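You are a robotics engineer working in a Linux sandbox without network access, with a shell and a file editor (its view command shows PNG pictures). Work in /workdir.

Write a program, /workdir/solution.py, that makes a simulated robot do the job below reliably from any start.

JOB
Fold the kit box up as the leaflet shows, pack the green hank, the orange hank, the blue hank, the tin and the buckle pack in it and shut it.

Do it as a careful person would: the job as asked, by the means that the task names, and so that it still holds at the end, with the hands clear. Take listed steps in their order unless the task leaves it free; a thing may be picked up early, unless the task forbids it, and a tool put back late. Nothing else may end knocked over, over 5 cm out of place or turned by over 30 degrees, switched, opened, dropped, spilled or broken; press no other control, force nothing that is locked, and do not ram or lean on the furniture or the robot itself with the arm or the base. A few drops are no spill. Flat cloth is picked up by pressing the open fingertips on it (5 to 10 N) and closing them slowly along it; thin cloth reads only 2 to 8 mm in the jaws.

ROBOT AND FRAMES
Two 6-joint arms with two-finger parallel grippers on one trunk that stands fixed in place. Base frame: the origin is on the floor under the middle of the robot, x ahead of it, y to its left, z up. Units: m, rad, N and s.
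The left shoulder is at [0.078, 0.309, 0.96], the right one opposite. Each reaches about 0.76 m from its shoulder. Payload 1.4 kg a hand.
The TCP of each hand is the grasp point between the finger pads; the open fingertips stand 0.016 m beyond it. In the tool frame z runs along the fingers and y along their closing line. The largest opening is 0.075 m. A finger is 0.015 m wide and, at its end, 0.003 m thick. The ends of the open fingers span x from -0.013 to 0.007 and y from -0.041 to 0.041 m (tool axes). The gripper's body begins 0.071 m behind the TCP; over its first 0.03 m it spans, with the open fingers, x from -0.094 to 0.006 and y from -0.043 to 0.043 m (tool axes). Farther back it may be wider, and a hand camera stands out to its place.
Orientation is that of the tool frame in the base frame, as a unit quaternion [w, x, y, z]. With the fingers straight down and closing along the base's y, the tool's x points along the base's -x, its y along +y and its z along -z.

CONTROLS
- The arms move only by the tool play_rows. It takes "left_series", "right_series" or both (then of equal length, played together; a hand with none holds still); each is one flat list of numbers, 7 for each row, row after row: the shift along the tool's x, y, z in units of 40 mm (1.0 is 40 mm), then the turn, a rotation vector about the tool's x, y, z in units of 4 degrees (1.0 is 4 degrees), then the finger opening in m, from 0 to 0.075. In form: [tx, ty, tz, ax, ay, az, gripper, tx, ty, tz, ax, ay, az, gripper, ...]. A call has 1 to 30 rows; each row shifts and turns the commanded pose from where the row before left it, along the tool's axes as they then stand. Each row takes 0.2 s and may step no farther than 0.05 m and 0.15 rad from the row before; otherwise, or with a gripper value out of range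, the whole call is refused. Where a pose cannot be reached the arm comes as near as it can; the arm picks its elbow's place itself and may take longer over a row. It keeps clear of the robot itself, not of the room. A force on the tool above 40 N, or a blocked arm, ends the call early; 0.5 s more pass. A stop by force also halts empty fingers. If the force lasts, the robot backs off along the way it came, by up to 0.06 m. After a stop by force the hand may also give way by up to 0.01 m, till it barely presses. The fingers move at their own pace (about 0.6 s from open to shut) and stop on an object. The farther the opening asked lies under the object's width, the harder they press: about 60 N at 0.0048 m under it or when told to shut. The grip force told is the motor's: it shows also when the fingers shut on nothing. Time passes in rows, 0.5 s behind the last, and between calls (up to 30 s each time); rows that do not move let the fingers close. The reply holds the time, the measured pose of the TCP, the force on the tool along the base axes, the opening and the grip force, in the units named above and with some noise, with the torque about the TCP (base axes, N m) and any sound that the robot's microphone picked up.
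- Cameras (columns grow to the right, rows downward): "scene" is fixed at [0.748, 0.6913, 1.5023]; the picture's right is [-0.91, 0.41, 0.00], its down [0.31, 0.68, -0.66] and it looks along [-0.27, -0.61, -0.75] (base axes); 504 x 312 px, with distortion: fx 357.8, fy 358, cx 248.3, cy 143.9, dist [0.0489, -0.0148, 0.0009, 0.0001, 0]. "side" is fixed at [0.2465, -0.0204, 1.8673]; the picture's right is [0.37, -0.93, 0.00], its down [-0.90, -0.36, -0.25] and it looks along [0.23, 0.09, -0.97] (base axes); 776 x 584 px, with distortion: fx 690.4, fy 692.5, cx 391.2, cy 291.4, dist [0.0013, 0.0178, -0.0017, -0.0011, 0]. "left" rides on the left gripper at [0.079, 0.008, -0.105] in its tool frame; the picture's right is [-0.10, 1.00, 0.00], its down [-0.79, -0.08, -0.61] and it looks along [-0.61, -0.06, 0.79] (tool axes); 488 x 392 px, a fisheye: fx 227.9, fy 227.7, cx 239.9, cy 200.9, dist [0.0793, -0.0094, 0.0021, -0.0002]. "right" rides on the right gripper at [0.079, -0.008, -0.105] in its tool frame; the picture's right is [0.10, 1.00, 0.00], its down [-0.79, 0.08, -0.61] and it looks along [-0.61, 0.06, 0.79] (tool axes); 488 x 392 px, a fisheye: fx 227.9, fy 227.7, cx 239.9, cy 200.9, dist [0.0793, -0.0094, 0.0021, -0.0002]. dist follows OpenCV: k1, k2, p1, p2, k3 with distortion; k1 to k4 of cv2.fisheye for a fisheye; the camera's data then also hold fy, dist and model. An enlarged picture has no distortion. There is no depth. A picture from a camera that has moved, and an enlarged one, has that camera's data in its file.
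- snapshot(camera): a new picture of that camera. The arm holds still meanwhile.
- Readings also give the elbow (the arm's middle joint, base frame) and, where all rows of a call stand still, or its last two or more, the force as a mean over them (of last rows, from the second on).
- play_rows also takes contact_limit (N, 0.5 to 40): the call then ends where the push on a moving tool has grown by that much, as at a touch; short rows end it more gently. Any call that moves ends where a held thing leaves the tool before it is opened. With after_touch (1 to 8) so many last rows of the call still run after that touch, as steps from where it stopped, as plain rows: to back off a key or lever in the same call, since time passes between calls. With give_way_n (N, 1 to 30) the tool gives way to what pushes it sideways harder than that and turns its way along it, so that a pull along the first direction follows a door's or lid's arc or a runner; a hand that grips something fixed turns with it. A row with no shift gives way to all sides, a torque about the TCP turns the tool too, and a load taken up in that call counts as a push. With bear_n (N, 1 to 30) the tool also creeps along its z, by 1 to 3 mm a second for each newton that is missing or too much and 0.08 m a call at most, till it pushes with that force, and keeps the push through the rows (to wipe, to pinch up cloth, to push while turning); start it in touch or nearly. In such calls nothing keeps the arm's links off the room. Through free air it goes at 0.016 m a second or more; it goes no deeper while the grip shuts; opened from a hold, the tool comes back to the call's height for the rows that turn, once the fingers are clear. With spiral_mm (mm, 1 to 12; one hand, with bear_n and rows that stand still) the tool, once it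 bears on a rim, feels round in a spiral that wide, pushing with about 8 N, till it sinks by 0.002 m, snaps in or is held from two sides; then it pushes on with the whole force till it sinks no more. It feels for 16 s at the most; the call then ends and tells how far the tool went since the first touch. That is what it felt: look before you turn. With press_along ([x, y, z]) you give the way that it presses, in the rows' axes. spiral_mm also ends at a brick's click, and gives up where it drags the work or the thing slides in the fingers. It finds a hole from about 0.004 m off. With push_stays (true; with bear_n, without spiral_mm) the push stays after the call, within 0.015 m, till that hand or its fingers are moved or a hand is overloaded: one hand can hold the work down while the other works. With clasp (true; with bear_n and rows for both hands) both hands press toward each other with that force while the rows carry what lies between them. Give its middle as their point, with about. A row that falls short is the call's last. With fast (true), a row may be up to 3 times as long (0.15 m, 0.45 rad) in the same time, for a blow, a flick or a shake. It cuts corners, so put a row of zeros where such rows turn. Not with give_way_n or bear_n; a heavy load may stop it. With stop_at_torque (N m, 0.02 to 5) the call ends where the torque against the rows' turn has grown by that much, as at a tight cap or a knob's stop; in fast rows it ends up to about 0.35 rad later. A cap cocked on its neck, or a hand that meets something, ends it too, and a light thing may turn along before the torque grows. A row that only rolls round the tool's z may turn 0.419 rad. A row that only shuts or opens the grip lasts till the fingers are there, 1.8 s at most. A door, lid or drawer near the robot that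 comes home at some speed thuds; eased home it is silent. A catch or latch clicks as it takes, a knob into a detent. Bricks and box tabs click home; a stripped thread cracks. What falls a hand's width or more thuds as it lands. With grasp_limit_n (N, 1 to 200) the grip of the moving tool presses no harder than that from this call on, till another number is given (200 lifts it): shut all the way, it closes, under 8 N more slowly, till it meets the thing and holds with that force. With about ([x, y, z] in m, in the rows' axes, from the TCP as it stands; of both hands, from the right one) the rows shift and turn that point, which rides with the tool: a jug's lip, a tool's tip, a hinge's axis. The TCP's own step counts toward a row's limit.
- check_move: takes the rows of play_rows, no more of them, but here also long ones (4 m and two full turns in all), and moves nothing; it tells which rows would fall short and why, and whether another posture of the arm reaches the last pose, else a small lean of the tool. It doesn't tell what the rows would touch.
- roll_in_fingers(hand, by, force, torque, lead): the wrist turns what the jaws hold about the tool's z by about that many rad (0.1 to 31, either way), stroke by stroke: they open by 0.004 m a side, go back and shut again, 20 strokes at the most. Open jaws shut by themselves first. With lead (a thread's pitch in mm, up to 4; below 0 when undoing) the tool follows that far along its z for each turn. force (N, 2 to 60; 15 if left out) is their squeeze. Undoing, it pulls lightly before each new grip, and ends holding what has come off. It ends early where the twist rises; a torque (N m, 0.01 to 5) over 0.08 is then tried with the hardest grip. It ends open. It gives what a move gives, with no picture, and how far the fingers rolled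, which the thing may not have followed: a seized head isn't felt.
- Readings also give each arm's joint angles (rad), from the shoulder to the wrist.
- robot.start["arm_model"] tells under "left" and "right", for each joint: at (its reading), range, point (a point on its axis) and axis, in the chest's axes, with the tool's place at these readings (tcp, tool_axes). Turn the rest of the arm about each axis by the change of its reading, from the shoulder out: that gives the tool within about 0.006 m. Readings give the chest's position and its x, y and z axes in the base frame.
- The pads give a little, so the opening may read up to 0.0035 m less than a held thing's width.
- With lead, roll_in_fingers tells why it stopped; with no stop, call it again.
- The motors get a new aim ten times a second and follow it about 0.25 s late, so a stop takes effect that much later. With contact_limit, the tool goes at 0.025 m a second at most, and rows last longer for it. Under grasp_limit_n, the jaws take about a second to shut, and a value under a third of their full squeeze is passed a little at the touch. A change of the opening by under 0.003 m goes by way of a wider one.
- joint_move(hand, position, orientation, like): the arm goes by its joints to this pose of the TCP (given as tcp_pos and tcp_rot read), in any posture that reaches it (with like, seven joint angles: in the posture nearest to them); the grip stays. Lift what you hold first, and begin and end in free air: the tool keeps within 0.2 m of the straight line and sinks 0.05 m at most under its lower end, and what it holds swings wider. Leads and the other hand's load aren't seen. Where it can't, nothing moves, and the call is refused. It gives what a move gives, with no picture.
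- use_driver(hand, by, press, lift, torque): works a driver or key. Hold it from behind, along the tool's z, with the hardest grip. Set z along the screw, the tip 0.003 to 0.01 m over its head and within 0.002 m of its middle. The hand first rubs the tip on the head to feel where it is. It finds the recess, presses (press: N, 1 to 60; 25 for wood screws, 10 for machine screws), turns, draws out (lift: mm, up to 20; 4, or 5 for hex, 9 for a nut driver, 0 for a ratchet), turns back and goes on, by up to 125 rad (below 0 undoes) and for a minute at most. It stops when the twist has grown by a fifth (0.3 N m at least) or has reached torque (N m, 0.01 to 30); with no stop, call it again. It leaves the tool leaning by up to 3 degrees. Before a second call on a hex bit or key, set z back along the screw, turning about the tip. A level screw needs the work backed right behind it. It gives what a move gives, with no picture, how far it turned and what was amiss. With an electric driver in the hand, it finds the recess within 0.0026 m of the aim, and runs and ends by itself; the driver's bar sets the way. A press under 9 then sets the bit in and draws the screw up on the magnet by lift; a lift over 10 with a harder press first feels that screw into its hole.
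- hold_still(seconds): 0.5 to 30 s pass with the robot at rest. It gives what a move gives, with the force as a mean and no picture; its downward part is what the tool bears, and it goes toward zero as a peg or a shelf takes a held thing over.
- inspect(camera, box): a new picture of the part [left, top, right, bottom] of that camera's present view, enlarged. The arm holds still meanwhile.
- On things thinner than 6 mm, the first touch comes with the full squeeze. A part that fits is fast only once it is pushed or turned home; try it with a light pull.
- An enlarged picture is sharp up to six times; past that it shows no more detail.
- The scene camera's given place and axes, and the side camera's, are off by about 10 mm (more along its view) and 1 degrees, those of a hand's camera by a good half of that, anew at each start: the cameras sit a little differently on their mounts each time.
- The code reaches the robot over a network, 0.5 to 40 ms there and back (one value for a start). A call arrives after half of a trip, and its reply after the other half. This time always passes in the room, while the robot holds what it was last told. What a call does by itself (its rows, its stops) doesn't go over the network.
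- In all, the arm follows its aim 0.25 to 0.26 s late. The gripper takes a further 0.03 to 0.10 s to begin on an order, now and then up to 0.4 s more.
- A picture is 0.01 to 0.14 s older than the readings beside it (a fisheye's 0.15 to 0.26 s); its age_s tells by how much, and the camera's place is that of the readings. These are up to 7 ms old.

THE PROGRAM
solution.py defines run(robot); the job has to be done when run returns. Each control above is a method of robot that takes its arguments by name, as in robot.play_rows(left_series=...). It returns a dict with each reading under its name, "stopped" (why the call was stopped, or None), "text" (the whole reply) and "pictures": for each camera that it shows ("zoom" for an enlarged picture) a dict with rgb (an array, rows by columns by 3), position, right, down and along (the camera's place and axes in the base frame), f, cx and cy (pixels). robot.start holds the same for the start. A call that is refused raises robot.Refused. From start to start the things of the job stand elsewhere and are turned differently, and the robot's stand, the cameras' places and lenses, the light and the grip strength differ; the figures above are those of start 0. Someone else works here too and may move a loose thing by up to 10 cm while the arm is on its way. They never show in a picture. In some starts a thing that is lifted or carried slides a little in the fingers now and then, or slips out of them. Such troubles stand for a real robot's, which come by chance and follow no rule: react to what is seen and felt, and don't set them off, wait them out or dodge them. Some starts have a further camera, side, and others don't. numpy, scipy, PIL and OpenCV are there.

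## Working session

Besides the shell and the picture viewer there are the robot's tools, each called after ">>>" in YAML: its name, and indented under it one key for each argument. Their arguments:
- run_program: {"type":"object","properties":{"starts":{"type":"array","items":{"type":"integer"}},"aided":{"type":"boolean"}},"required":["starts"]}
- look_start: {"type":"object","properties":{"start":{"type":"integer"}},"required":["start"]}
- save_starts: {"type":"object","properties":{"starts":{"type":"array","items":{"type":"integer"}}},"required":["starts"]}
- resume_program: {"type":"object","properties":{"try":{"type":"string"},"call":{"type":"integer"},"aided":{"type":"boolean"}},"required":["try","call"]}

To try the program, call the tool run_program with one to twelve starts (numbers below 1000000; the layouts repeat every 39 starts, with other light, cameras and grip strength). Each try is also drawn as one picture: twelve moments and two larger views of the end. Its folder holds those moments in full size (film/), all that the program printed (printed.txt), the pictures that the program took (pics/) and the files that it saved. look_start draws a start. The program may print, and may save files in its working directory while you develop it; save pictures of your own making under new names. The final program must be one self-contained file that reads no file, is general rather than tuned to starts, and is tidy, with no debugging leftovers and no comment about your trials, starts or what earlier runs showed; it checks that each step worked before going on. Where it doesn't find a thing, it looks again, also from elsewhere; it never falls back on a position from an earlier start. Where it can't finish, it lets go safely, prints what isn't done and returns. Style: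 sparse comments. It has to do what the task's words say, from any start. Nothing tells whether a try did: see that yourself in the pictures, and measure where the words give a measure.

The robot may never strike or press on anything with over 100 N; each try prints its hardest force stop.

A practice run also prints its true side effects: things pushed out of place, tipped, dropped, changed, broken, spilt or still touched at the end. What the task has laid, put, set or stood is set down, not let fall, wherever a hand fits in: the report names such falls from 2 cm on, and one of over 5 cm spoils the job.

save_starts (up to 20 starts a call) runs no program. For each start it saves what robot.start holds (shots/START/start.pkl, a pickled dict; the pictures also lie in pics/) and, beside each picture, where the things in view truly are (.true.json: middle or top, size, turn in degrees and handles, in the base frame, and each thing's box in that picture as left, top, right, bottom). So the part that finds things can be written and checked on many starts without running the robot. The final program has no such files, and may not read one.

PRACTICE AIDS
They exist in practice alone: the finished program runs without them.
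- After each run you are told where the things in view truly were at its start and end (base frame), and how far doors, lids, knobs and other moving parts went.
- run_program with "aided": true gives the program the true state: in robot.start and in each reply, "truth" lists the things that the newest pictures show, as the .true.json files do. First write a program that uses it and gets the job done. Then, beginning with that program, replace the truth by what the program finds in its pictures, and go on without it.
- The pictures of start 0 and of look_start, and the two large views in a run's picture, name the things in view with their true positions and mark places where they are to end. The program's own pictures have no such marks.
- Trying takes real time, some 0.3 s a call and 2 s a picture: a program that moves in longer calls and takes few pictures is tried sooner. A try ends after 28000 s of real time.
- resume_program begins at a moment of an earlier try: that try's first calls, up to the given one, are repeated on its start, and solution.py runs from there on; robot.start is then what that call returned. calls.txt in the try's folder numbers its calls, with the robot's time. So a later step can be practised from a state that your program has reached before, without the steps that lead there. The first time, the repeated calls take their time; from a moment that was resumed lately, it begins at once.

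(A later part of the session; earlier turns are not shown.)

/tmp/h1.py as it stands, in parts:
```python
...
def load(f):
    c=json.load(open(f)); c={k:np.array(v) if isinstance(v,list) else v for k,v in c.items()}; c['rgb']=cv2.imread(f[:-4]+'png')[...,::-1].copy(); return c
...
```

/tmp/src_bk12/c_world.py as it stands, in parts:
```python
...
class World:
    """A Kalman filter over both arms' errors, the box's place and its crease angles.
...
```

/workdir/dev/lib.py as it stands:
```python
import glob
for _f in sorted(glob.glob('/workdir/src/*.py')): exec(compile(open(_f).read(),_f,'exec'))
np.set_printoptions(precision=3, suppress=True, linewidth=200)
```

```bash
cd /workdir && sed -n 1,260p src/f_fold.py
```

```text
# A way to do something: its cost, the hand, a function that gives its keys, and the stroke it belongs to.
Plan = namedtuple("Plan", "cost hand keys stroke", defaults=(None,))
# For each wall that lies flat at first: its height, and the middle and half length of its straight edge (mm).
WALLS = {"side": (53, 0, 55), "wing": (45, 227, 22), "flap": (45.4, 0, 55), "top": (58.5, 0, 22), "wall": (51.6, 0, 22)}
FRONT = ("front wall", "wall top", "inner wall")
LID = ("back wall", "lid", "flap", "left wing", "right wing")
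SIDES, WINGS = ("left side", "right side"), ("left wing", "right wing")
EARS = [f"{side} {end} ear" for end in ("front", "back") for side in ("left", "right")]
HEEL = mm([-94, 0, -87])
PIN_FORCE, PIN_GRIP, HOLD_FORCE = 25, 15, 18
GRIP_FOLD, MOST_GAP = 132, 0.08


def fingertip(point, R, width=0.0, force=np.zeros(3), offset=np.zeros(3)):
    """The key that puts the middle of the fingertips, or the place that far beside it, at a point."""
    lever = R[:, 2] * TIP + offset
    return Key(point - lever, R, width, np.r_[force, np.cross(lever, force)])


def landing(key, force=2.0):
    """The last keys of a soft descent onto something firm."""
    free = [raised(key, height) for height in (0.016, 0.01, 0.005, 0)]
    return free + [free[-1]._replace(push=np.r_[0, 0, -force * share, 0, 0, 0]) for share in (0.5, 1)]


def backed(key, distance):
    return Key(key.p - key.R[:, 2] * distance, key.R, key.width)


def upright(yaw, lean=0, toward=EX):
    """A hand that points down, turned by yaw, its wrist leaning toward a direction."""
    return turn(np.cross(EZ, toward), lean) @ turn(EZ, yaw) @ DOWN


def abreast(point, R, edges, out):
    """Shifts the shut fingers' tip along a level direction until the hand just touches one of these edges."""
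    spheres = hand_spheres(0.0)
    d = (point + (spheres[:, :3] - EZ * TIP) @ R.T)[:, None] - np.array(edges)
    half = (spheres[:, 3:] - 0.002) ** 2 - d[..., 2] ** 2
    return point + out * np.where(half > 0, np.sqrt(abs(half)) - d @ out, -0.01).max()


STANCES = [(lean, upright(yaw, lean, turn(EZ, way) @ EX)) for yaw in range(0, 360, 30)
           for lean, way in [(0, 0), *itertools.product((15, 30), range(0, 360, 90))]]


def crease_frame(world, name, along):
    """A place on a flat panel's crease, the way out from it, and the height of the wall beyond."""
    (R, t), panel = world.frame(), PANELS[name]
    height, middle, half = mm(WALLS[name.split()[-1]])
    origin = panel.pivot * [1, 1, 0] + abs(panel.axis) * (middle + along * half)
    return R @ origin + t, R @ np.cross(EZ, panel.axis), height


class Stroke:
    """One finger pins the card behind a crease; the other grips the wall's edge and lifts it as the hand tilts.

    Once the wall stands steeply between the fingers, the edge slides on the pad and the closing grip folds it over.
    """

    def __init__(self, world, name, along, flip, lean, tilt):
        self.world, self.name, self.along, self.flip, self.lean, self.tilt = world, name, along, flip, lean, tilt
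        self.height, angles = crease_frame(world, name, along)[2], world.angles()
        start = angles[name] + (angles["inner wall"] if name == "wall top" else 0)
        self.first = np.interp(start, (6, 16), (-2.5, 2))
        self.reach = self.height * np.cos(rad(start)) + CARD / 2 * np.sin(rad(start))
        self.rise = self.height * np.sin(rad(start)) - CARD / 2
        self.pin = 0.003 if name == "inner wall" else np.clip(OPEN - self.reach - 0.007, 0.009, 0.04)
        self.open = min(OPEN, self.reach + self.pin + 0.012)
        self.shut = max(0.004, self.pin * np.sin(rad(GRIP_FOLD)) / np.sin(rad(GRIP_FOLD - tilt)))

    def stuck_angle(self, tilt):
        shift = self.pin * (np.sin(rad(tilt)) - np.sin(rad(self.first))) - self.reach * np.sin(rad(self.first))
        return tilt + deg(np.arcsin(min(1, (self.rise + CARD / 2 + shift) / self.height)))

    def slides(self, tilt):
        return self.stuck_angle(tilt) - tilt > 45

    def span(self, tilt):
        stuck = self.pin * np.cos(rad(tilt)) + self.height * np.cos(rad(self.stuck_angle(tilt) - tilt))
        return self.shut if self.slides(tilt) and tilt > 0.6 * self.tilt else stuck

    def key(self, tilt, span, width=None, up=0.0, back=0.0, force=PIN_FORCE, heel=0.0):
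        crease, out, _ = crease_frame(self.world, self.name, self.along)
        closing = out * np.cos(rad(tilt)) + EZ * np.sin(rad(tilt))
        tool = turn(closing, self.lean) @ axes(out * np.sin(rad(tilt)) - EZ * np.cos(rad(tilt)), closing * self.flip)
        point = crease - out * self.pin + EZ * (CARD + up) - tool[:, 2] * back
        key = fingertip(point, tool, span if width is None else width, -EZ * force, -closing * span / 2)
        share = heel * (self.rise < 0.005)
        return key._replace(push=key.push + np.r_[0, 0, 0, np.cross(closing * span * share, -EZ * force)])

    def keys(self):
        return [self.key(self.first, self.open, up=self.rise + 0.025, force=0), self.key(self.first, self.open),
                *(self.key(t, self.span(t)) for t in (self.tilt / 2, self.tilt)),
                self.key(self.tilt * 0.6, self.open, back=0.05, force=0)]


class Folder(Rig):
    def __init__(self, robot):
        super().__init__(robot)
        self.chosen, self.shunned = [], []

    def look(self, hand, view=None):
        """Brings the box's model up to date with a new picture."""
        view = view or self.view(hand)
        matched = self.world.fit(view)
        self.seen(view, matched)
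        if matched < 0.5 and self.world.overlap(view)[0] > (0.1 if matched > 0.3 else 0.03):
            raise Lost("the box is not as expected")
        return view

    def check(self, hand):
        """A last look before a plan is carried out."""
        before = self.world.x[BOX:].copy()
        view = self.look(hand)
        if (abs(self.world.x[BOX:] - before) > [0.025, 0.025, 0.12] + [rad(17)] * len(CREASES)).any():
            raise Moved("the box is not as it seemed")
        return view

    def measure(self, hand, name, low, high):
        """Looks for a crease's angle anywhere in this range, if need be again from higher up."""
        for again in (False, True):
            if again:
                self.move(hand, [raised(Key(*self.world.tool(hand, self.aim[hand])), 0.035)], rest=2)
            view = self.view(hand)
            self.world.fit(view)
            angle, lead = self.world.gauge(view, name, np.arange(low, high, 3))
            log("gauge", name, angle, round(lead))
            if lead > 10:
                if abs(angle - self.angle(name)) > 5:
                    self.world.expect(name, angle, 3)
                break
        self.look(hand, view)

    def angle(self, name):
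        return self.world.angles()[name]

    def bent(self):
        """The angle between the front wall and the inner wall."""
        return self.angle("wall top") + self.angle("inner wall")

    def seen(self, view, matched):
        pass

    def trace(self, *_):
        pass

    def wait(self, seconds):
        self.note(self.robot.hold_still(seconds=seconds))

    @contextmanager
    def touching(self, hand):
        """Work on the card, which may shift it; after a stop the hand eases its grip and draws back."""
        entry = self.aim[hand]
        try:
            yield
        except Stopped as why:
            log("stopped", why)
            self.trace("stop", None)
            self.shunned += self.chosen
            self.withdraw(hand, [entry, *self.lifted(hand, entry)[:2]][-1])
            self.free_hands()
            self.world.loosen(0.015, 5)
        self.world.loosen(0.004, 1.2)

    def free_hands(self):
        for hand in sorted(HANDS, key=lambda h: (h not in self.astray, self.push[h].any())):
            with suppress(Trouble):
                if hand in self.astray or self.push[hand].any():
                    self.withdraw(hand)

    def withdraw(self, hand, *on):
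        q, width = self.q[hand], min(OPEN, self.opening(hand) + 0.02)
        chain = [q, *self.lifted(hand, q)[:2][-1:], *on]
        way = [q] * 4 + self.pace(hand, chain, 0.6) + chain[-1:] * 2
        self.play({hand: [(q, width, np.zeros(6)) for q in way]})
        if hand in self.astray:
            self.realign(hand)

    def at(self, x, y, z):
        """A point given in mm in the box's frame."""
        R, t = self.world.frame()
        return R @ mm([x, y, z]) + t

    def borne(self, point):
        return point[0] > self.world.table[0, 0] + 0.012

    def blocks(self, *without):
        return self.obstacles() + slabs({n: p for n, p in self.world.places().items() if n not in without})

    def ranked(self, plans, blocks, beside=None):
        """The plans that keep clear of joint limits and obstacles, best first, each with its joint angles."""
        waiting = []
        for plan in sorted(plans, key=lambda plan: plan.cost):
            while waiting and waiting[0][0].cost <= plan.cost:
                yield waiting.pop(0)
            Q, margin = self.rate(plan.hand, plan.keys(), blocks, beside)
            if margin > 0:
                travel = abs(Q[0, 0] - self.aim[plan.hand]).max()
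                failures = sum(hand == plan.hand and abs(q - Q[0, 0]).max() < 0.2 for hand, q in self.shunned)
                waiting.append((plan._replace(cost=plan.cost + 2 * (1 - margin) + 0.2 * travel + failures), Q))
                waiting.sort(key=lambda entry: entry[0].cost)
        yield from waiting

    def adopt(self, plan):
        """Asks the robot whether it would follow a plan, and notes its start, so that another is preferred if it fails."""
        self.chosen.append((plan.hand, self.solve(plan.hand, plan.keys()[0])))
        if not self.allows(plan.hand, plan.keys()):
            del self.chosen[:-1]
            raise Barred("the robot is in its own way")
        return plan

    def choose(self, plans, blocks, what, beside=None):
        for plan, _ in self.ranked(plans, blocks, beside):
            return self.adopt(plan)
        raise OutOfReach(f"no way to reach {what}")

    def lift_edge(self, name):
        plans = []
        for along, flip, lean, tilt in itertools.product((0, -1, 1), (1, -1), (0, -20, 20), (48, 41, 34, 27, 20)):
            stroke = Stroke(self.world, name, along, flip, lean, tilt)
            wanted = 34 if name != "inner wall" and (stroke.rise < 0.005 or stroke.pin > 0.032) else 48
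            cost = abs(tilt - wanted) / 12 + 0.2 * abs(along) + abs(lean) / 50
            crease, out, _ = crease_frame(self.world, name, along)
            if self.borne(crease - out * stroke.pin):
                plans += [Plan(cost, hand, stroke.keys, stroke) for hand in HANDS]
        _, hand, _, stroke = self.choose(plans, self.blocks(name), f"the {name}")
        self.go({hand: stroke.keys()[0], other(hand): self.parked(other(hand))})
        self.check(hand)
        self.vet(hand, stroke.keys())
        first, slides = stroke.first, stroke.slides(stroke.tilt)
        angle = 0.54 * (120 if slides else stroke.stuck_angle(stroke.tilt)) - 4
        back = stroke.tilt if slides else next(t for t in np.arange(first, 50) if stroke.stuck_angle(t) > angle)
        tilts = [*np.linspace(first, stroke.tilt, 5), *[stroke.tilt] * 9, *np.linspace(stroke.tilt, back, 5)[1:]]
        grip, wide = partial(stroke.key, first, stroke.span(first), 0.02, force=24), stroke.open
        with self.touching(hand):
            self.move(hand, [*landing(stroke.key(first, wide, force=0)), stroke.key(first, wide, force=24, heel=0.35),
                             grip(heel=0.35)], rest=4, grasp_limit_n=14)
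            self.trace("gripped", hand, stroke)
            if self.opening(hand) > stroke.span(first) + 0.002:
                self.move(hand, [grip(heel=0.15)], rest=3)
                self.trace("eased", hand)
            keys = [stroke.key(t, stroke.span(t), stroke.shut, force=PIN_FORCE - 4 * (i > 13)) for i, t in enumerate(tilts)]
            keys += [stroke.key(back, wide, force=force) for force in (20, 18, 10, 0)]
            self.play({hand: self.steps(hand, keys)}, grasp_limit_n=PIN_GRIP, fast=True)
            self.move(hand, [stroke.key(back, wide, back=0.035, force=0), stroke.key(15, OPEN, up=0.07, force=0)],
                      0.2, 0.7, rest=2)
        if name == "wall top":
            self.world.expect(name, 0.3 * angle, 3)
            self.world.expect("inner wall", 0.7 * angle, 10)
        else:
            self.world.expect(name, angle, 12)
        self.look(hand)
        self.trace("after", hand)

    def holds(self, spots):
        """Plans to press the card down at one of these spots (mm)."""
        def keys(spot, R):
```

```bash
cd /workdir && grep "look" runs/108_start1050/log.txt | awk '{print $2,$3,$4,$(NF-2),$(NF-1),$NF}' | tr -d '[]' | awk '{printf "%s%s:%s(%.0f,%.0f,%.0f) ", $1,substr($2,1,1),$3,$4,$5,$6}' | cut -c1-3000; python3 - <<'E'
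import cv2,numpy as np
d='/workdir/runs/108_start1050/my/'
ims=[cv2.imread(d+'%03d.png'%i) for i in (74,75,76,77,78,87)]
cv2.imwrite('/tmp/o.png',np.vstack([np.hstack(ims[:3]),np.hstack(ims[3:])]))
E
```

```text
1r:1.00(496,124,146) 2l:1.00(497,130,146) 3l:1.00(496,131,146) 4l:1.00(496,131,146) 5l:1.00(497,134,147) 6l:1.00(498,134,146) 7l:0.99(498,135,147) 9l:1.00(498,134,146) 10l:0.99(431,89,189) 11l:0.99(428,88,189) 12l:0.99(94,189,0) 13l:0.92(415,94,189) 14l:0.94(417,94,189) 15l:0.98(417,94,189) 16l:1.00(406,90,190) 17r:0.96(406,93,190) 18l:1.00(91,190,0) 19l:0.99(403,93,190) 21l:0.94(92,191,0) 22l:1.00(402,90,190) 23l:0.98(403,90,190) 24l:0.98(90,190,0) 25l:0.97(411,92,190) 26r:0.99(411,91,190) 27r:1.00(412,92,191) 29r:1.00(91,191,0) 30l:0.93(413,93,191) 31l:0.94(413,93,191) 32l:0.94(412,92,190) 33r:0.86(413,93,191) 34l:0.86(94,191,0) 35l:0.38(94,191,0) 36r:0.93(397,87,196) 37r:0.98(398,87,196) 38l:0.89(396,87,196) 39l:0.91(87,196,0) 40l:0.96(396,88,197) 42l:0.99(396,88,197) 43l:1.00(396,88,197) 44l:0.98(397,90,197) 45l:0.97(397,88,197) 46l:0.99(397,88,197) 47l:1.00(400,88,196) 49l:0.96(400,88,196) 50r:0.98(401,88,196) 51r:0.98(402,89,196) 52r:1.00(401,88,196) 53l:0.98(401,89,196) 54r:1.00(403,91,196) 55r:0.98(403,91,196) 56r:0.99(400,87,195) 58r:0.98(399,88,195) 59r:0.99(398,88,195) 60r:1.00(399,86,194) 61l:0.97(398,86,195) 62r:0.98(397,87,195) 63r:0.97(88,195,0) 64r:0.94(86,195,0) 66r:0.81(390,86,194) 67l:0.96(399,87,195) 68l:0.95(400,89,195) 70l:0.98(400,89,195) 71l:1.00(400,89,195) 73l:0.76(399,89,195) 74l:0.77(413,81,186) 75r:0.24(413,81,186) 76r:0.83(413,77,186) 77r:0.23(413,77,186) 78r:0.83(413,77,186) 79r:0.24(413,77,186) 80r:0.83(413,77,186) 81r:0.49(413,77,186) 82r:0.84(77,186,0) 83r:0.22(77,186,0) 84r:0.84(412,77,186) 85r:0.37(412,77,186) 86r:0.84(413,77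,186) 87r:0.63(401,77,185) 88r:0.99(412,80,187) 89r:0.36(412,80,187) 90r:0.85(412,78,186) 91r:0.30(412,78,186) 92r:0.83(78,186,0) 93r:0.42(78,186,0) 94r:0.85(412,78,187) 95r:0.30(412,78,187) 96r:0.84(412,78,186) 97r:0.35(412,78,186) 98r:0.84(412,78,187) 99r:0.34(412,78,187) 100r:0.84(412,78,187) 101r:0.31(412,78,187) 102r:0.83(412,78,186) 103r:0.33(412,78,186) 104r:0.86(416,78,186) 105r:0.21(416,78,186) 106r:0.86(412,78,187) 107r:0.31(412,78,187) 108r:0.82(412,78,186) 
```

View /tmp/o.png

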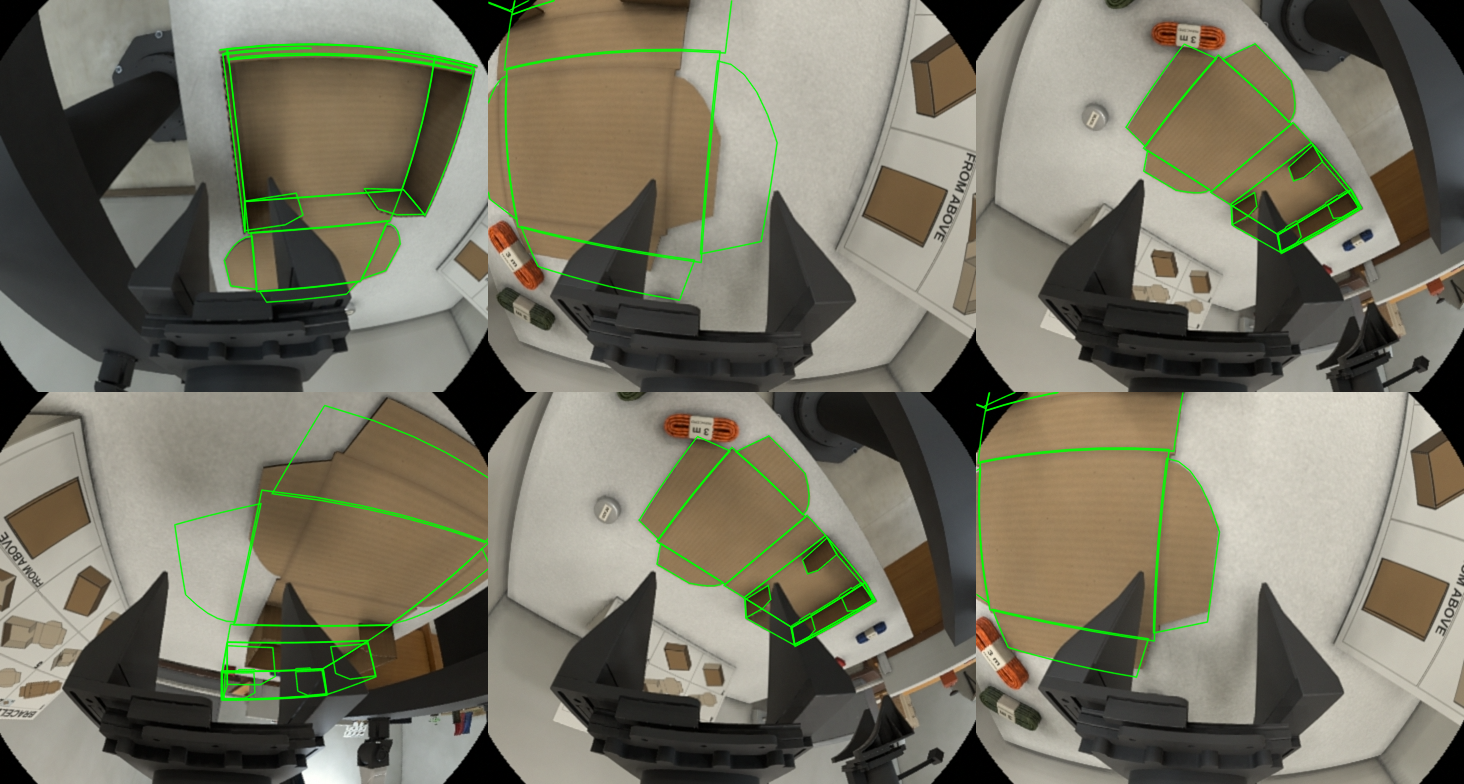

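```bash
cd /workdir && sed -n '1,16p;44,370p' src/c_world.py
```

```text
ARM_ERRORS = 22
BOX = 2 * ARM_ERRORS
WORKTOP = np.array([[0.16, -0.72], [0.9, 0.72]])
APEXES = np.array([[0.0057, -0.0395, TIP], [0.0057, 0.0395, TIP]])


def placed(view, position, A):
    return {**view, "position": position, "right": A[:, 0], "down": A[:, 1], "along": A[:, 2]}


def sample(image, pixels):
    pixels = pixels.astype(np.float32)
    return cv2.remap(image, pixels[..., 0], pixels[..., 1], cv2.INTER_LINEAR)

            cv2.fillPoly(mask, [project(camera, ring).clip(-9999, 9999).astype(np.int32)], 0)
    return mask


def shadow(camera, places):
    """The pixels that the card covers, at half size."""
    mask = np.zeros((np.array(camera["rgb"].shape[:2]) + 1) // 2, np.uint8)
    rings = [RINGS[name] @ R.T + t for name, (R, t) in places.items()]
    pixels = (project(camera, np.vstack(rings)) * 8).clip(-99999, 99999).astype(np.int32)
    for ring in np.split(pixels, np.cumsum([len(ring) for ring in rings[:-1]])):
        cv2.fillPoly(mask, [ring], 1, shift=4)
    return mask


def open_edges(camera, places, names, clear=()):
    """Both ends, in the picture, of each piece of these panels' edges that no card hides."""
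    rims = [(np.c_[RIMS[name][:, :2], np.full(len(RIMS[name]), CARD / 2)] @ places[name][0].T + places[name][1],
             RIMS[name][:, 2:] @ places[name][0][:, :2].T, RIMS[name][:, :1:-1] * [-1, 1] @ places[name][0][:, :2].T)
            for name in names]
    X, out, along = map(np.concatenate, zip(*rims))
    eye, solid = camera["position"], {name: place for name, place in places.items() if name not in clear}
    keep = (cast(solid, eye, X + out * 0.001)[1] > 0.96) & (unit(X - eye) @ camera["along"] > 0.3)
    return project(camera, (X - along * 0.003)[keep]), project(camera, (X + along * 0.003)[keep])


def find_fingertips(view):
    """Where the open fingers end in their own camera's picture, or None."""
    expected = project(placed(view, view["mount"], view["axes"]), APEXES)
    light, found = view["rgb"].astype(np.float32).max(2), []
    for x, y in expected.astype(int):
        patch = cv2.resize(light[y - 30:y + 45, x - 30:x + 31], None, fx=4, fy=4, interpolation=cv2.INTER_CUBIC)
        level = (np.percentile(patch[-60:], 20) + np.percentile(patch[:120], 30)) / 2
        labels = cv2.connectedComponents((patch < level).astype(np.uint8))[1]
        low = labels[-8:][labels[-8:] > 0]
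        if not len(low):
            return None
        rows, columns = np.nonzero(labels == np.bincount(low).argmax())
        top = rows.min()
        if top < 8 or np.ptp(columns[rows < top + 16]) > 48:
            return None
        found.append([(columns[rows < top + 8].mean() + 0.5) / 4 + x - 30.5, top / 4 + y - 30.5])
    split = np.diff(found - expected, axis=0)[0]
    return np.array(found) if abs(split[0]) < 18 and abs(split[1]) < 4.5 else None


class World:
    """A Kalman filter over both arms' errors, the box's place and its crease angles.

    An arm's errors are its joints' offsets and sag, its foot's shift and tilt, and its camera's shift and tilt.
    """

    def __init__(self, arms):
        self.arms = arms
        arm = [0.01, 0.012, 0.012, 0.04, 0.04, 0.04, *rad([0.08, 0.1, 0.4, 0.7]), *[0.0015] * 3, 0.008, 0.014, 0.004,
               0.004, 0.004, 0.006, *[0.011] * 3]
        self.P = np.diag(np.square(arm * 2 + [0.01, 0.01, 0.03] + [1e-3] * len(CREASES)))
        self.x, self.fixed, self.table = np.zeros(len(self.P)), set(), WORKTOP

    def errors(self, hand):
        return self.x[HANDS.index(hand) * ARM_ERRORS:][:ARM_ERRORS]

    def weight_moments(self, hand, q):
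        p, R, P, A = self.arms[hand].fk(q, True)
        centres = np.array([(P[1] + P[2]) / 2, (P[2] + P[3]) / 2, P[4], P[5], p + R @ [-0.04, 0, -0.09]])
        weights = np.array([13.7, 9.8, 4.4, 3.9, 6.9])
        levers = np.array([weights[j - 1:] @ (centres[j - 1:] - P[j]) for j in (1, 2, 3, 4)])
        return A[1:5, 1] * levers[:, 0] - A[1:5, 0] * levers[:, 1]

    def tool(self, hand, q, slopes=False):
        """The tool's true pose at these joint readings, and how it moves with the arm's errors."""
        arm, e, moments = self.arms[hand], self.errors(hand), self.weight_moments(hand, q)
        p, R, J = arm.jacobian(q + e[:6] + np.r_[0, e[6:10] * moments, 0])
        E, foot = expm(e[13:16]), arm.points[0]
        p, R = foot + E @ (p - foot) + e[10:13], E @ R
        if not slopes:
            return p, R
        stand = np.eye(6)
        stand[:3, 3:] = -skew(p - foot)
        return p, R, np.hstack([J, J[:, 1:5] * moments, stand])

    def readings(self, hand, p, R, q):
        """The joint readings, near q, at which the tool truly has this pose."""
        limits = self.arms[hand].limits
        for _ in range(30):
            a, B, J = self.tool(hand, q, True)
            miss = np.r_[p - a, 0.2 * logm(R @ B.T)]
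            if norm(miss) < 1e-4:
                break
            J = J[:, :6] * np.repeat([1, 0.2], 3)[:, None]
            step = J.T @ np.linalg.solve(J @ J.T + 1e-4 * np.eye(6), miss)
            q = np.clip(q + step * min(1, 0.5 / abs(step).max()), limits[:, 0] + 0.02, limits[:, 1] - 0.02)
        if norm(miss) > 0.008:
            raise Trouble(f"the {hand} hand cannot reach its aim")
        return q

    def camera(self, view):
        """A hand picture's camera at its true place, and how that place moves with the state."""
        e, k = self.errors(view["hand"]), HANDS.index(view["hand"]) * ARM_ERRORS
        p, R, J = self.tool(view["hand"], view["q"], True)
        position = p + R @ (view["mount"] + e[16:19])
        J[:3] -= skew(position - p) @ J[3:]
        H = np.zeros((6, len(self.x)))
        H[:, k:k + 16], H[:3, k + 16:k + 19], H[3:, k + 19:k + 22] = J, R, R
        return placed(view, position, R @ expm(e[19:22]) @ view["axes"]), H

    def place(self):
        return self.x[BOX:BOX + 3].copy()

    def put(self, place, shift, degrees):
        k = slice(BOX, BOX + 3)
        self.x[k], self.P[k], self.P[:, k] = place, 0, 0
        self.loosen(shift, degrees)

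    def frame(self, box=None):
        box = self.x[BOX:] if box is None else box
        return expm(EZ * box[2]), np.array([box[0], box[1], TABLE])

    def angles(self, box=None):
        return dict(zip(CREASES, deg((self.x[BOX:] if box is None else box)[3:])))

    def places(self, box=None):
        return fold(self.angles(box), *self.frame(box))

    def loosen(self, shift, degrees):
        k = np.arange(BOX, BOX + 3)
        self.P[k, k] += np.square([shift, shift, rad(degrees)])

    def expect(self, crease, degrees, spread):
        i = BOX + 3 + CREASES.index(crease)
        self.P[i], self.P[:, i] = 0, 0
        self.x[i], self.P[i, i] = rad(degrees), rad(spread) ** 2

    def unsettle(self, crease, degrees):
        i = BOX + 3 + CREASES.index(crease)
        self.P[i, i] += rad(degrees) ** 2 * (crease not in self.fixed)

    def fix(self, creases, degrees):
        for crease in creases:
            self.expect(crease, degrees, 0.5)
            self.fixed.add(crease)

    def see_fingertips(self, view):
        found = find_fingertips(view)
        if found is None:
            return

        def expected(e):
            return project(placed(view, view["mount"] + e[:3], expm(e[3:]) @ view["axes"]), APEXES).ravel()

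        k, before = HANDS.index(view["hand"]) * ARM_ERRORS + 16, self.x.copy()
        for _ in range(3):
            e, H = self.x[k:k + 6], np.zeros((4, len(self.x)))
            H[:, k:k + 6] = np.array([(expected(e + d) - expected(e)) / 1e-5 for d in np.eye(6) * 1e-5]).T
            gain = self.P @ H.T @ np.linalg.inv(H @ self.P @ H.T + np.eye(4) * 0.16)
            self.x = before + gain @ (found.ravel() - expected(e) + H @ (self.x - before))
        self.P -= gain @ H @ self.P

    def silhouette(self, camera, box):
        """Points on the card's edges that stand against the table: place, direction, outward normal and panel."""
        places, eye, rows = self.places(box), camera["position"], []
        for i, (name, (R, t)) in enumerate(places.items()):
            at, out, e = RIMS[name][:, :2], RIMS[name][:, 2:], R.T @ (eye - t)
            z = np.where((((e[:2] - at) * out).sum(1) > 0) == (e[2] > CARD / 2), 0, CARD)
            rows.append((np.c_[at, z] @ R.T + t, np.c_[-out[:, 1], out[:, 0], 0 * z] @ R.T,
                         np.c_[out, z / CARD - 0.5] @ R.T, np.full(len(z), i)))
        X, D, out, who = map(np.concatenate, zip(*rows))
        N = unit(np.cross(D, X - eye))
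        N *= np.sign((N * out).sum(1))[:, None]
        pixels, size = project(camera, X), np.array(camera["rgb"].shape[1::-1])
        keep = ((pixels > 4) & (pixels < size - 5)).all(1) & (unit(X - eye) @ camera["along"] > 0.2)
        for beside in (0.003, 0.022):
            keep[keep] = cast(places, eye, (X + N * norm(X - eye, axis=1)[:, None] * beside)[keep])[0] < 0
        return X[keep], D[keep], N[keep], who[keep]

    def motion(self, X, who, box):
        """How points on the panels move with the box's place and creases."""
        places, M = self.places(box), np.zeros((len(X), 3, len(box)))
        M[:, 0, 0] = M[:, 1, 1] = 1
        M[:, :, 2] = np.cross(EZ, X - places["base"][1])
        for i, name in enumerate(PANELS):
            own = who == i
            while name != "base" and own.any():
                panel = PANELS[name]
                R, t = places[panel.parent]
                M[own, :, 3 + CREASES.index(name)] = np.cross(R @ panel.axis, X[own] - R @ panel.pivot - t)
                name = panel.parent
        return M

    def linearised(self, camera, box):
        """The silhouette's pixels, their outward normals, their shifts with the state, and which have table behind."""
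        X, D, N, who = self.silhouette(camera, box)
        pixels = project(camera, X)
        G = np.stack([(project(camera, X + e) - pixels) / 1e-4 for e in np.eye(3) * 1e-4], 2)
        normal = unit(np.einsum("nij,nj->ni", G, D))[:, ::-1] * [1, -1]
        normal *= np.sign(np.einsum("ni,nij,nj->n", normal, G, N))[:, None]
        g = np.einsum("ni,nij->nj", normal, G)
        J = np.c_[-g, -np.cross(X - camera["position"], g), np.einsum("nj,njk->nk", g, self.motion(X, who, box))]
        eye = camera["position"]
        behind = eye[:2] + (X - eye)[:, :2] * (eye[2] - TABLE) / np.maximum(eye[2] - X[:, 2:], 1e-6)
        return pixels, normal, J, ((behind > self.table[0] + 0.005) & (behind < self.table[1])).all(1)

    def varied(self, camera, d):
        A = expm(d[3:6]) @ np.c_[camera["right"], camera["down"], camera["along"]]
        return placed(camera, camera["position"] + d[:3], A), self.x[BOX:] + d[6:]

    def search(self, first, S, labels):
        """The change of the camera's and the box's state that lays the card's shape best over the labels."""
        spread = np.sqrt(S.diagonal())
        firmer = np.r_[np.ones(9), np.minimum(1, rad(8) / spread[9:])]
        prior = np.linalg.inv(S * np.outer(firmer, firmer))

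        def score(d):
            camera, box = self.varied(first, d)
            return cv2.sumElems(labels * shadow(camera, self.places(box)))[0] - 25 * np.sqrt(1 + d @ prior @ d)

        d = np.zeros(len(S))
        J = self.linearised(*self.varied(first, d))[2][:, :9]
        if len(J) < 10:
            return d
        root = np.linalg.cholesky(S[:9, :9])
        _, sizes, V = np.linalg.svd(J @ root / np.sqrt(len(J)), full_matrices=False)
        ways = [(size, np.r_[root @ v / size, d[9:]]) for size, v in zip(sizes, V)]
        creases = [(spread[i], np.eye(len(d))[i]) for i in range(9, len(d)) if spread[i] > rad(2)]
        best = score(d)
        for step in (16, 8, 4, 2):
            for _ in range(6):
                before = best
                moves = [[way * step * k for k in (-2, -1, 1, 2)] for size, way in ways if size > step / 8]
                moves += [[way * rad(step / 2) * k for k in range(-6, 7) if 0 < rad(step / 2) * abs(k) < 5 * size]
                          for size, way in creases]
                for line in moves:
                    best, d = max([(best, d)] + [(score(d + move), d + move) for move in line], key=lambda e: e[0])
                if best < before + 5:
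                    break
        return d

    def overlap(self, view):
        """The share of the believed card that a picture shows as table, and of the card shown that is believed."""
        camera = self.camera(view)[0]
        labels = (card_map(balanced(view)) * uncovered(camera, *view["arm"]))[::2, ::2]
        within = labels[shadow(camera, self.places()) > 0]
        return (within < 0).sum() / max(500, (within != 0).sum()), (within > 0).sum() / max(500, (labels > 0).sum())

    def gauge(self, view, crease, angles):
        """The crease's angle at which its panel's edges, also those before other card, show best; and by how much."""
        image, camera = balanced(view), self.camera(view)[0]
        light = cv2.GaussianBlur(np.log(image.mean(2) + 0.06), (0, 0), 0.7)
        clear = uncovered(camera, *view["arm"]) & past_fingers(camera, image)
        labels, moving = (card_map(image) * clear)[::2, ::2], riders(crease)
        free = clear.astype(np.float32)
        for a, b in zip(*open_edges(camera, self.places(), set(PANELS) - set(moving), moving)):
            cv2.line(free, *np.round([a, b]).astype(int).tolist(), 0.3, 3)
        free *= clear

        def score(angle):
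            places = fold({**self.angles(), crease: angle}, *self.frame())
            a, b = open_edges(camera, places, moving)
            area = cv2.sumElems(labels * shadow(camera, places))[0] / 5
            if not len(a):
                return area
            across = unit(b - a)[:, ::-1] * [1, -1]
            lines = np.linspace(a, b, 5, axis=1)[:, :, None] + np.arange(-3, 4)[:, None] * across[:, None, None]
            profile = sample(light, lines.reshape(len(a), -1, 2)).reshape(len(a), 5, -1).mean(1)
            step = abs(profile[:, 2:] - profile[:, :-2]).max(1)
            weight = norm(b - a, axis=1) * sample(free, (a + b)[None] / 2)[0]
            return area + weight @ (np.minimum(step / 0.14, 1) - 0.5)

        scores = np.convolve(np.pad([score(angle) for angle in angles], 1, "edge"), [0.25, 0.5, 0.25], "valid")
        best = angles[scores.argmax()]
        return best, scores.max() - scores[abs(angles - best) > 15].max()

    def fit(self, view):
        """Fits the card to a hand picture, searching wider if need be; gives the share of its outline that matched."""
        best = self.fitted(view, 0)
        bent = np.array([abs(angle) > 3 and name not in self.fixed for name, angle in self.angles().items()])
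        for enough, shift, spin, bend in ((0.8, 0.008, 3, 5), (0.6, 0.02, 7, 12)):
            if best[0] < enough:
                wide = self.fitted(view, np.r_[np.zeros(6), shift, shift, rad(spin), rad(bend) * bent])
                best = wide if wide[0] > best[0] + 10 * shift else best
        if best[0] > 0.5:
            self.x, self.P = best[1:]
        return best[0]

    def fitted(self, view, doubt):
        image = balanced(view)
        brown, light = image[..., 0] - image[..., 2], image.mean(2)
        first, H = self.camera(view)
        clear = uncovered(first, *view["arm"]) & past_fingers(first, image)
        H = np.vstack([H, np.eye(len(self.x))[BOX:]])
        noise = np.diag(np.square([0.0006] * 3 + [0.0025] * 3 + [1e-5] * (len(H) - 6)))
        S = H @ self.P @ H.T + noise + np.eye(len(H)) * doubt ** 2
        d = self.search(first, S, (card_map(image) * clear)[::2, ::2])
        jump = np.r_[np.zeros(BOX), d[6:]] ** 2
        P = self.P + np.diag(np.where(jump > 4 * self.P.diagonal(), jump, 0))
        S = H @ P @ H.T + noise
        prior = np.linalg.inv(S)
        for reach in (8, 6, 4, 3, 2, 2):
            pixels, normal, J, backed = self.linearised(*self.varied(first, d))
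            if len(J) < 25:
                return 0, self.x, self.P
            offset, found = find_edges(brown, light, pixels, normal, reach)
            seen = sample(clear * np.float32(1), pixels[None])[0] > 0.9
            step = np.zeros(len(d))
            for _ in range(4):
                miss = offset - J @ step
                weight = found * seen / (1 + (miss / (0.3 * reach)) ** 2) / (0.5 * reach) ** 2
                information = J.T @ (J * weight[:, None]) + prior
                step = np.linalg.solve(information, J.T @ (weight * offset) - prior @ d)
            d = d + step
        matched = found & seen & (abs(miss) < 1)
        share = matched.sum() / max(50, (matched | seen & backed & (sample(light, pixels[None])[0] > 0.3)).sum())
        gain = P @ H.T @ prior
        P -= gain @ (S - np.linalg.inv(information)) @ gain.T
        return share, self.x + gain @ d, (P + P.T) / 2


def find_edges(brown, light, pixels, normal, reach):
    """How far along each normal the card gives way to the table, and whether it does."""
    steps = np.arange(-reach - 4, reach + 4.01, 0.5)
    lines = pixels[:, None] + steps[None, :, None] * normal[:, None]
    B, L = cv2.GaussianBlur(sample(brown, lines), (9, 1), 1.6), sample(light, lines)
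    before, after = B[:, 1:-15], B[:, 15:-1]
    drop = (B[:, 6:-10] - B[:, 10:-6]) * ((L[:, 15:-1] > 0.3) & (before > 0.08) & (after < 0.6 * before)) + 1e-6
    best = (drop * (1 - 0.3 * (steps[8:-8] / reach) ** 2)).argmax(1)
    k, i = best.clip(1, drop.shape[1] - 2), np.arange(len(best))
    a, b, c = drop[i, k - 1], drop[i, k], drop[i, k + 1]
    return steps[k + 8] + 0.5 * np.clip(0.5 * (a - c) / (a - 2 * b + c - 1e-9), -1, 1), (b > 0.03) & (best == k)
```

```bash
cd /workdir && cat > /tmp/h3.py <<'E'
import sys,json,glob
exec(open('/workdir/dev/h.py').read())
np.set_printoptions(linewidth=220,precision=1,suppress=True)
sig=np.sqrt(World({}).P.diagonal())[:22]
def last(run):
    fs=sorted(glob.glob(f'/workdir/runs/{run}/my/*.pkl')); return fs
prev=None
for f in last('108_start1050'):
    v,x,P,T,prior=pickle.load(open(f,'rb'))
    z=x[:44]/np.r_[sig,sig]
    if prev is None or abs(z-prev).max()>0.5:
        print(f[-7:-4],v['hand'][0],'L',z[:22]); print('      R',z[22:]); prev=z
print()
for r in sorted(glob.glob('/workdir/runs/10[458]_start*')):
    fs=sorted(glob.glob(r+'/my/*.pkl')); v,x,P,T,prior=pickle.load(open(fs[-1],'rb')); z=x[:44]/np.r_[sig,sig]
    print(r[-13:],'chi L %.0f R %.0f'%((z[:22]**2).sum(),(z[22:]**2).sum()),'max',abs(z).max().round(1),abs(z).argmax())
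E
python3 /tmp/h3.py
```

```text
001 r L [-3.9  0.3 -0.5 -0.  -1.  -0.7 -0.1  0.3  0.9  0.3  1.5  0.6  0.2 -0.4 -0.   1.6  0.7  1.  -0.6  1.2  0.1 -0.1]
      R [ 2.3 -0.5  0.1 -3.   0.4  0.   0.5  0.2  0.2 -0.1 -1.5 -0.6 -0.5  1.  -1.1  0.9  1.9  1.8  0.6  0.2 -1.5 -1.3]
002 l L [-5.1 -0.1 -0.8  0.3 -1.1 -0.9  0.3 -0.1  1.4 -0.2  2.4  1.3 -1.8 -0.6 -0.2  2.   0.7  0.8 -0.7  0.7  0.2 -0.4]
      R [ 3.7 -0.8  0.2 -3.5  0.5  0.1  0.7  0.   0.1  0.3 -2.5 -1.3  0.5  1.2 -0.6  1.5  1.5  1.8  0.4  0.1 -0.2 -1.4]
011 l L [-5.2 -0.6 -0.9  0.3 -1.2 -0.9  0.7  0.4  1.4  0.1  2.4  1.3 -1.6 -0.3 -0.3  2.   0.8  0.7 -0.7  0.6  0.1 -0.5]
      R [ 3.8 -0.9  0.2 -3.5  0.5  0.1  0.8  0.   0.1  0.3 -2.6 -1.3  0.6  1.2 -0.6  1.6  1.5  1.8  0.4  0.1 -0.2 -1.4]
013 l L [-5.4 -0.8 -0.4  0.2 -1.2 -0.9  0.7  0.3  1.3  0.1  2.5  1.3 -1.3 -0.4 -0.3  2.1  0.8  0.7 -0.7  0.5  0.1 -0.5]
      R [ 4.  -0.9  0.2 -3.5  0.5  0.1  0.7  0.   0.1  0.3 -2.6 -1.2  0.6  1.2 -0.6  1.6  1.5  1.8  0.4  0.1 -0.2 -1.4]
018 l L [-5.4 -0.4 -0.3  0.3 -1.2 -0.9  0.8  0.3  1.3  0.7  2.6  1.5 -1.4 -0.3 -0.7  2.1  0.8  0.8 -0.7  0.6 -0.1 -0.5]
      R [ 4.2 -0.6  0.4 -3.5  0.5  0.1  0.6  0.   0.1  0.4 -2.7 -1.3  0.8  1.2 -0.7  1.7  1.6  1.9  0.4  0.3 -0.3 -1.2]
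021 l L [-5.4 -0.2  0.1  0.3 -1.3 -0.9  0.7 -0.3  1.4  0.8  2.6  1.7 -1.4  0.2 -0.8  2.   0.9  0.8 -0.7  0.7 -0.2 -0.5]
      R [ 4.2 -0.6  0.4 -3.5  0.5  0.1  0.6  0.   0.1  0.4 -2.7 -1.6  0.9  1.3 -0.7  1.7  1.6  1.9  0.4  0.3 -0.3 -1.2]
038 l L [-5.7 -0.7  0.4  0.3 -1.3 -0.9  0.9 -0.5  1.3  0.9  2.8  1.6 -1.9  0.3 -0.8  2.1  0.8  0.7 -0.7  0.5 -0.  -0.6]
      R [ 4.4 -0.9  0.3 -3.6  0.6  0.1  0.8  0.5  0.5  0.5 -2.8 -1.5  1.3  1.1 -0.7  1.9  1.6  1.7  0.5  0.1 -0.4 -1.4]
047 l L [-5.7 -1.   0.7  0.3 -1.3 -0.9  0.9 -0.6  1.4  0.8  2.8  1.6 -2.4  0.3 -0.8  2.1  0.9  0.7 -0.7  0.6 -0.  -0.5]
      R [ 4.4 -1.   0.3 -3.6  0.6  0.1  0.8  0.4  0.5  0.5 -2.8 -1.5  1.2  1.  -0.7  1.9  1.6  1.7  0.5  0.  -0.4 -1.4]
051 r L [-5.7 -1.   0.7  0.3 -1.3 -0.9  0.9 -0.6  1.4  0.8  2.8  1.6 -2.5  0.3 -0.8  2.1  0.9  0.7 -0.7  0.6 -0.  -0.5]
      R [ 4.4 -0.8  0.6 -3.6  0.6  0.1  0.7 -0.1  0.6  0.5 -2.9 -1.5  1.2  1.1 -0.7  1.9  1.6  1.7  0.5  0.  -0.4 -1.4]
059 r L [-5.8 -1.   0.7  0.3 -1.3 -0.9  1.  -0.7  1.4  0.9  2.9  1.7 -2.6  0.3 -0.8  2.1  0.9  0.7 -0.7  0.6 -0.  -0.5]
      R [ 4.5 -1.1  0.1 -3.6  0.6  0.1  0.8  0.4  0.6  0.8 -2.9 -1.6  1.   1.1 -0.6  2.   1.5  1.7  0.4  0.  -0.1 -1.4]
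087 r L [-5.8 -0.9  0.4  0.4 -1.3 -0.9  1.  -0.7  1.4  1.   3.   1.9 -2.9  0.3 -0.9  2.2  0.9  0.7 -0.7  0.5 -0.  -0.6]
      R [ 4.6 -0.7 -0.2 -3.5  0.6  0.2  0.6  0.5  0.6  0.3 -3.  -1.8  0.4  1.2 -0.7  2.   1.5  1.8  0.4  0.1 -0.1 -1.3]

/104_start166 chi L 35 R 20 max 3.1 12
/104_start167 chi L 23 R 13 max 1.9 14
/104_start168 chi L 18 R 30 max 2.9 38
/104_start170 chi L 14 R 12 max 1.7 30
/104_start199 chi L 18 R 24 max 2.8 22
/104_start200 chi L 22 R 30 max 2.7 38
/104_start204 chi L 14 R 12 max 1.9 19
/104_start232 chi L 16 R 14 max 1.9 36
/105_start243 chi L 13 R 10 max 1.7 17
/105_start249 chi L 22 R 9 max 1.9 5
/105_start250 chi L 18 R 22 max 2.1 0
/105_start252 chi L 19 R 17 max 2.2 14
/105_start253 chi L 31 R 57 max 3.9 22
/105_start254 chi L 14 R 14 max 2.0 36
/105_start255 chi L 15 R 16 max 2.1 12
/105_start256 chi L 44 R 32 max 4.5 0
108_start1045 chi L 23 R 22 max 3.0 12
108_start1050 chi L 72 R 61 max 5.9 0
108_start1084 chi L 20 R 18 max 2.2 12
108_start1089 chi L 72 R 56 max 5.9 0
```

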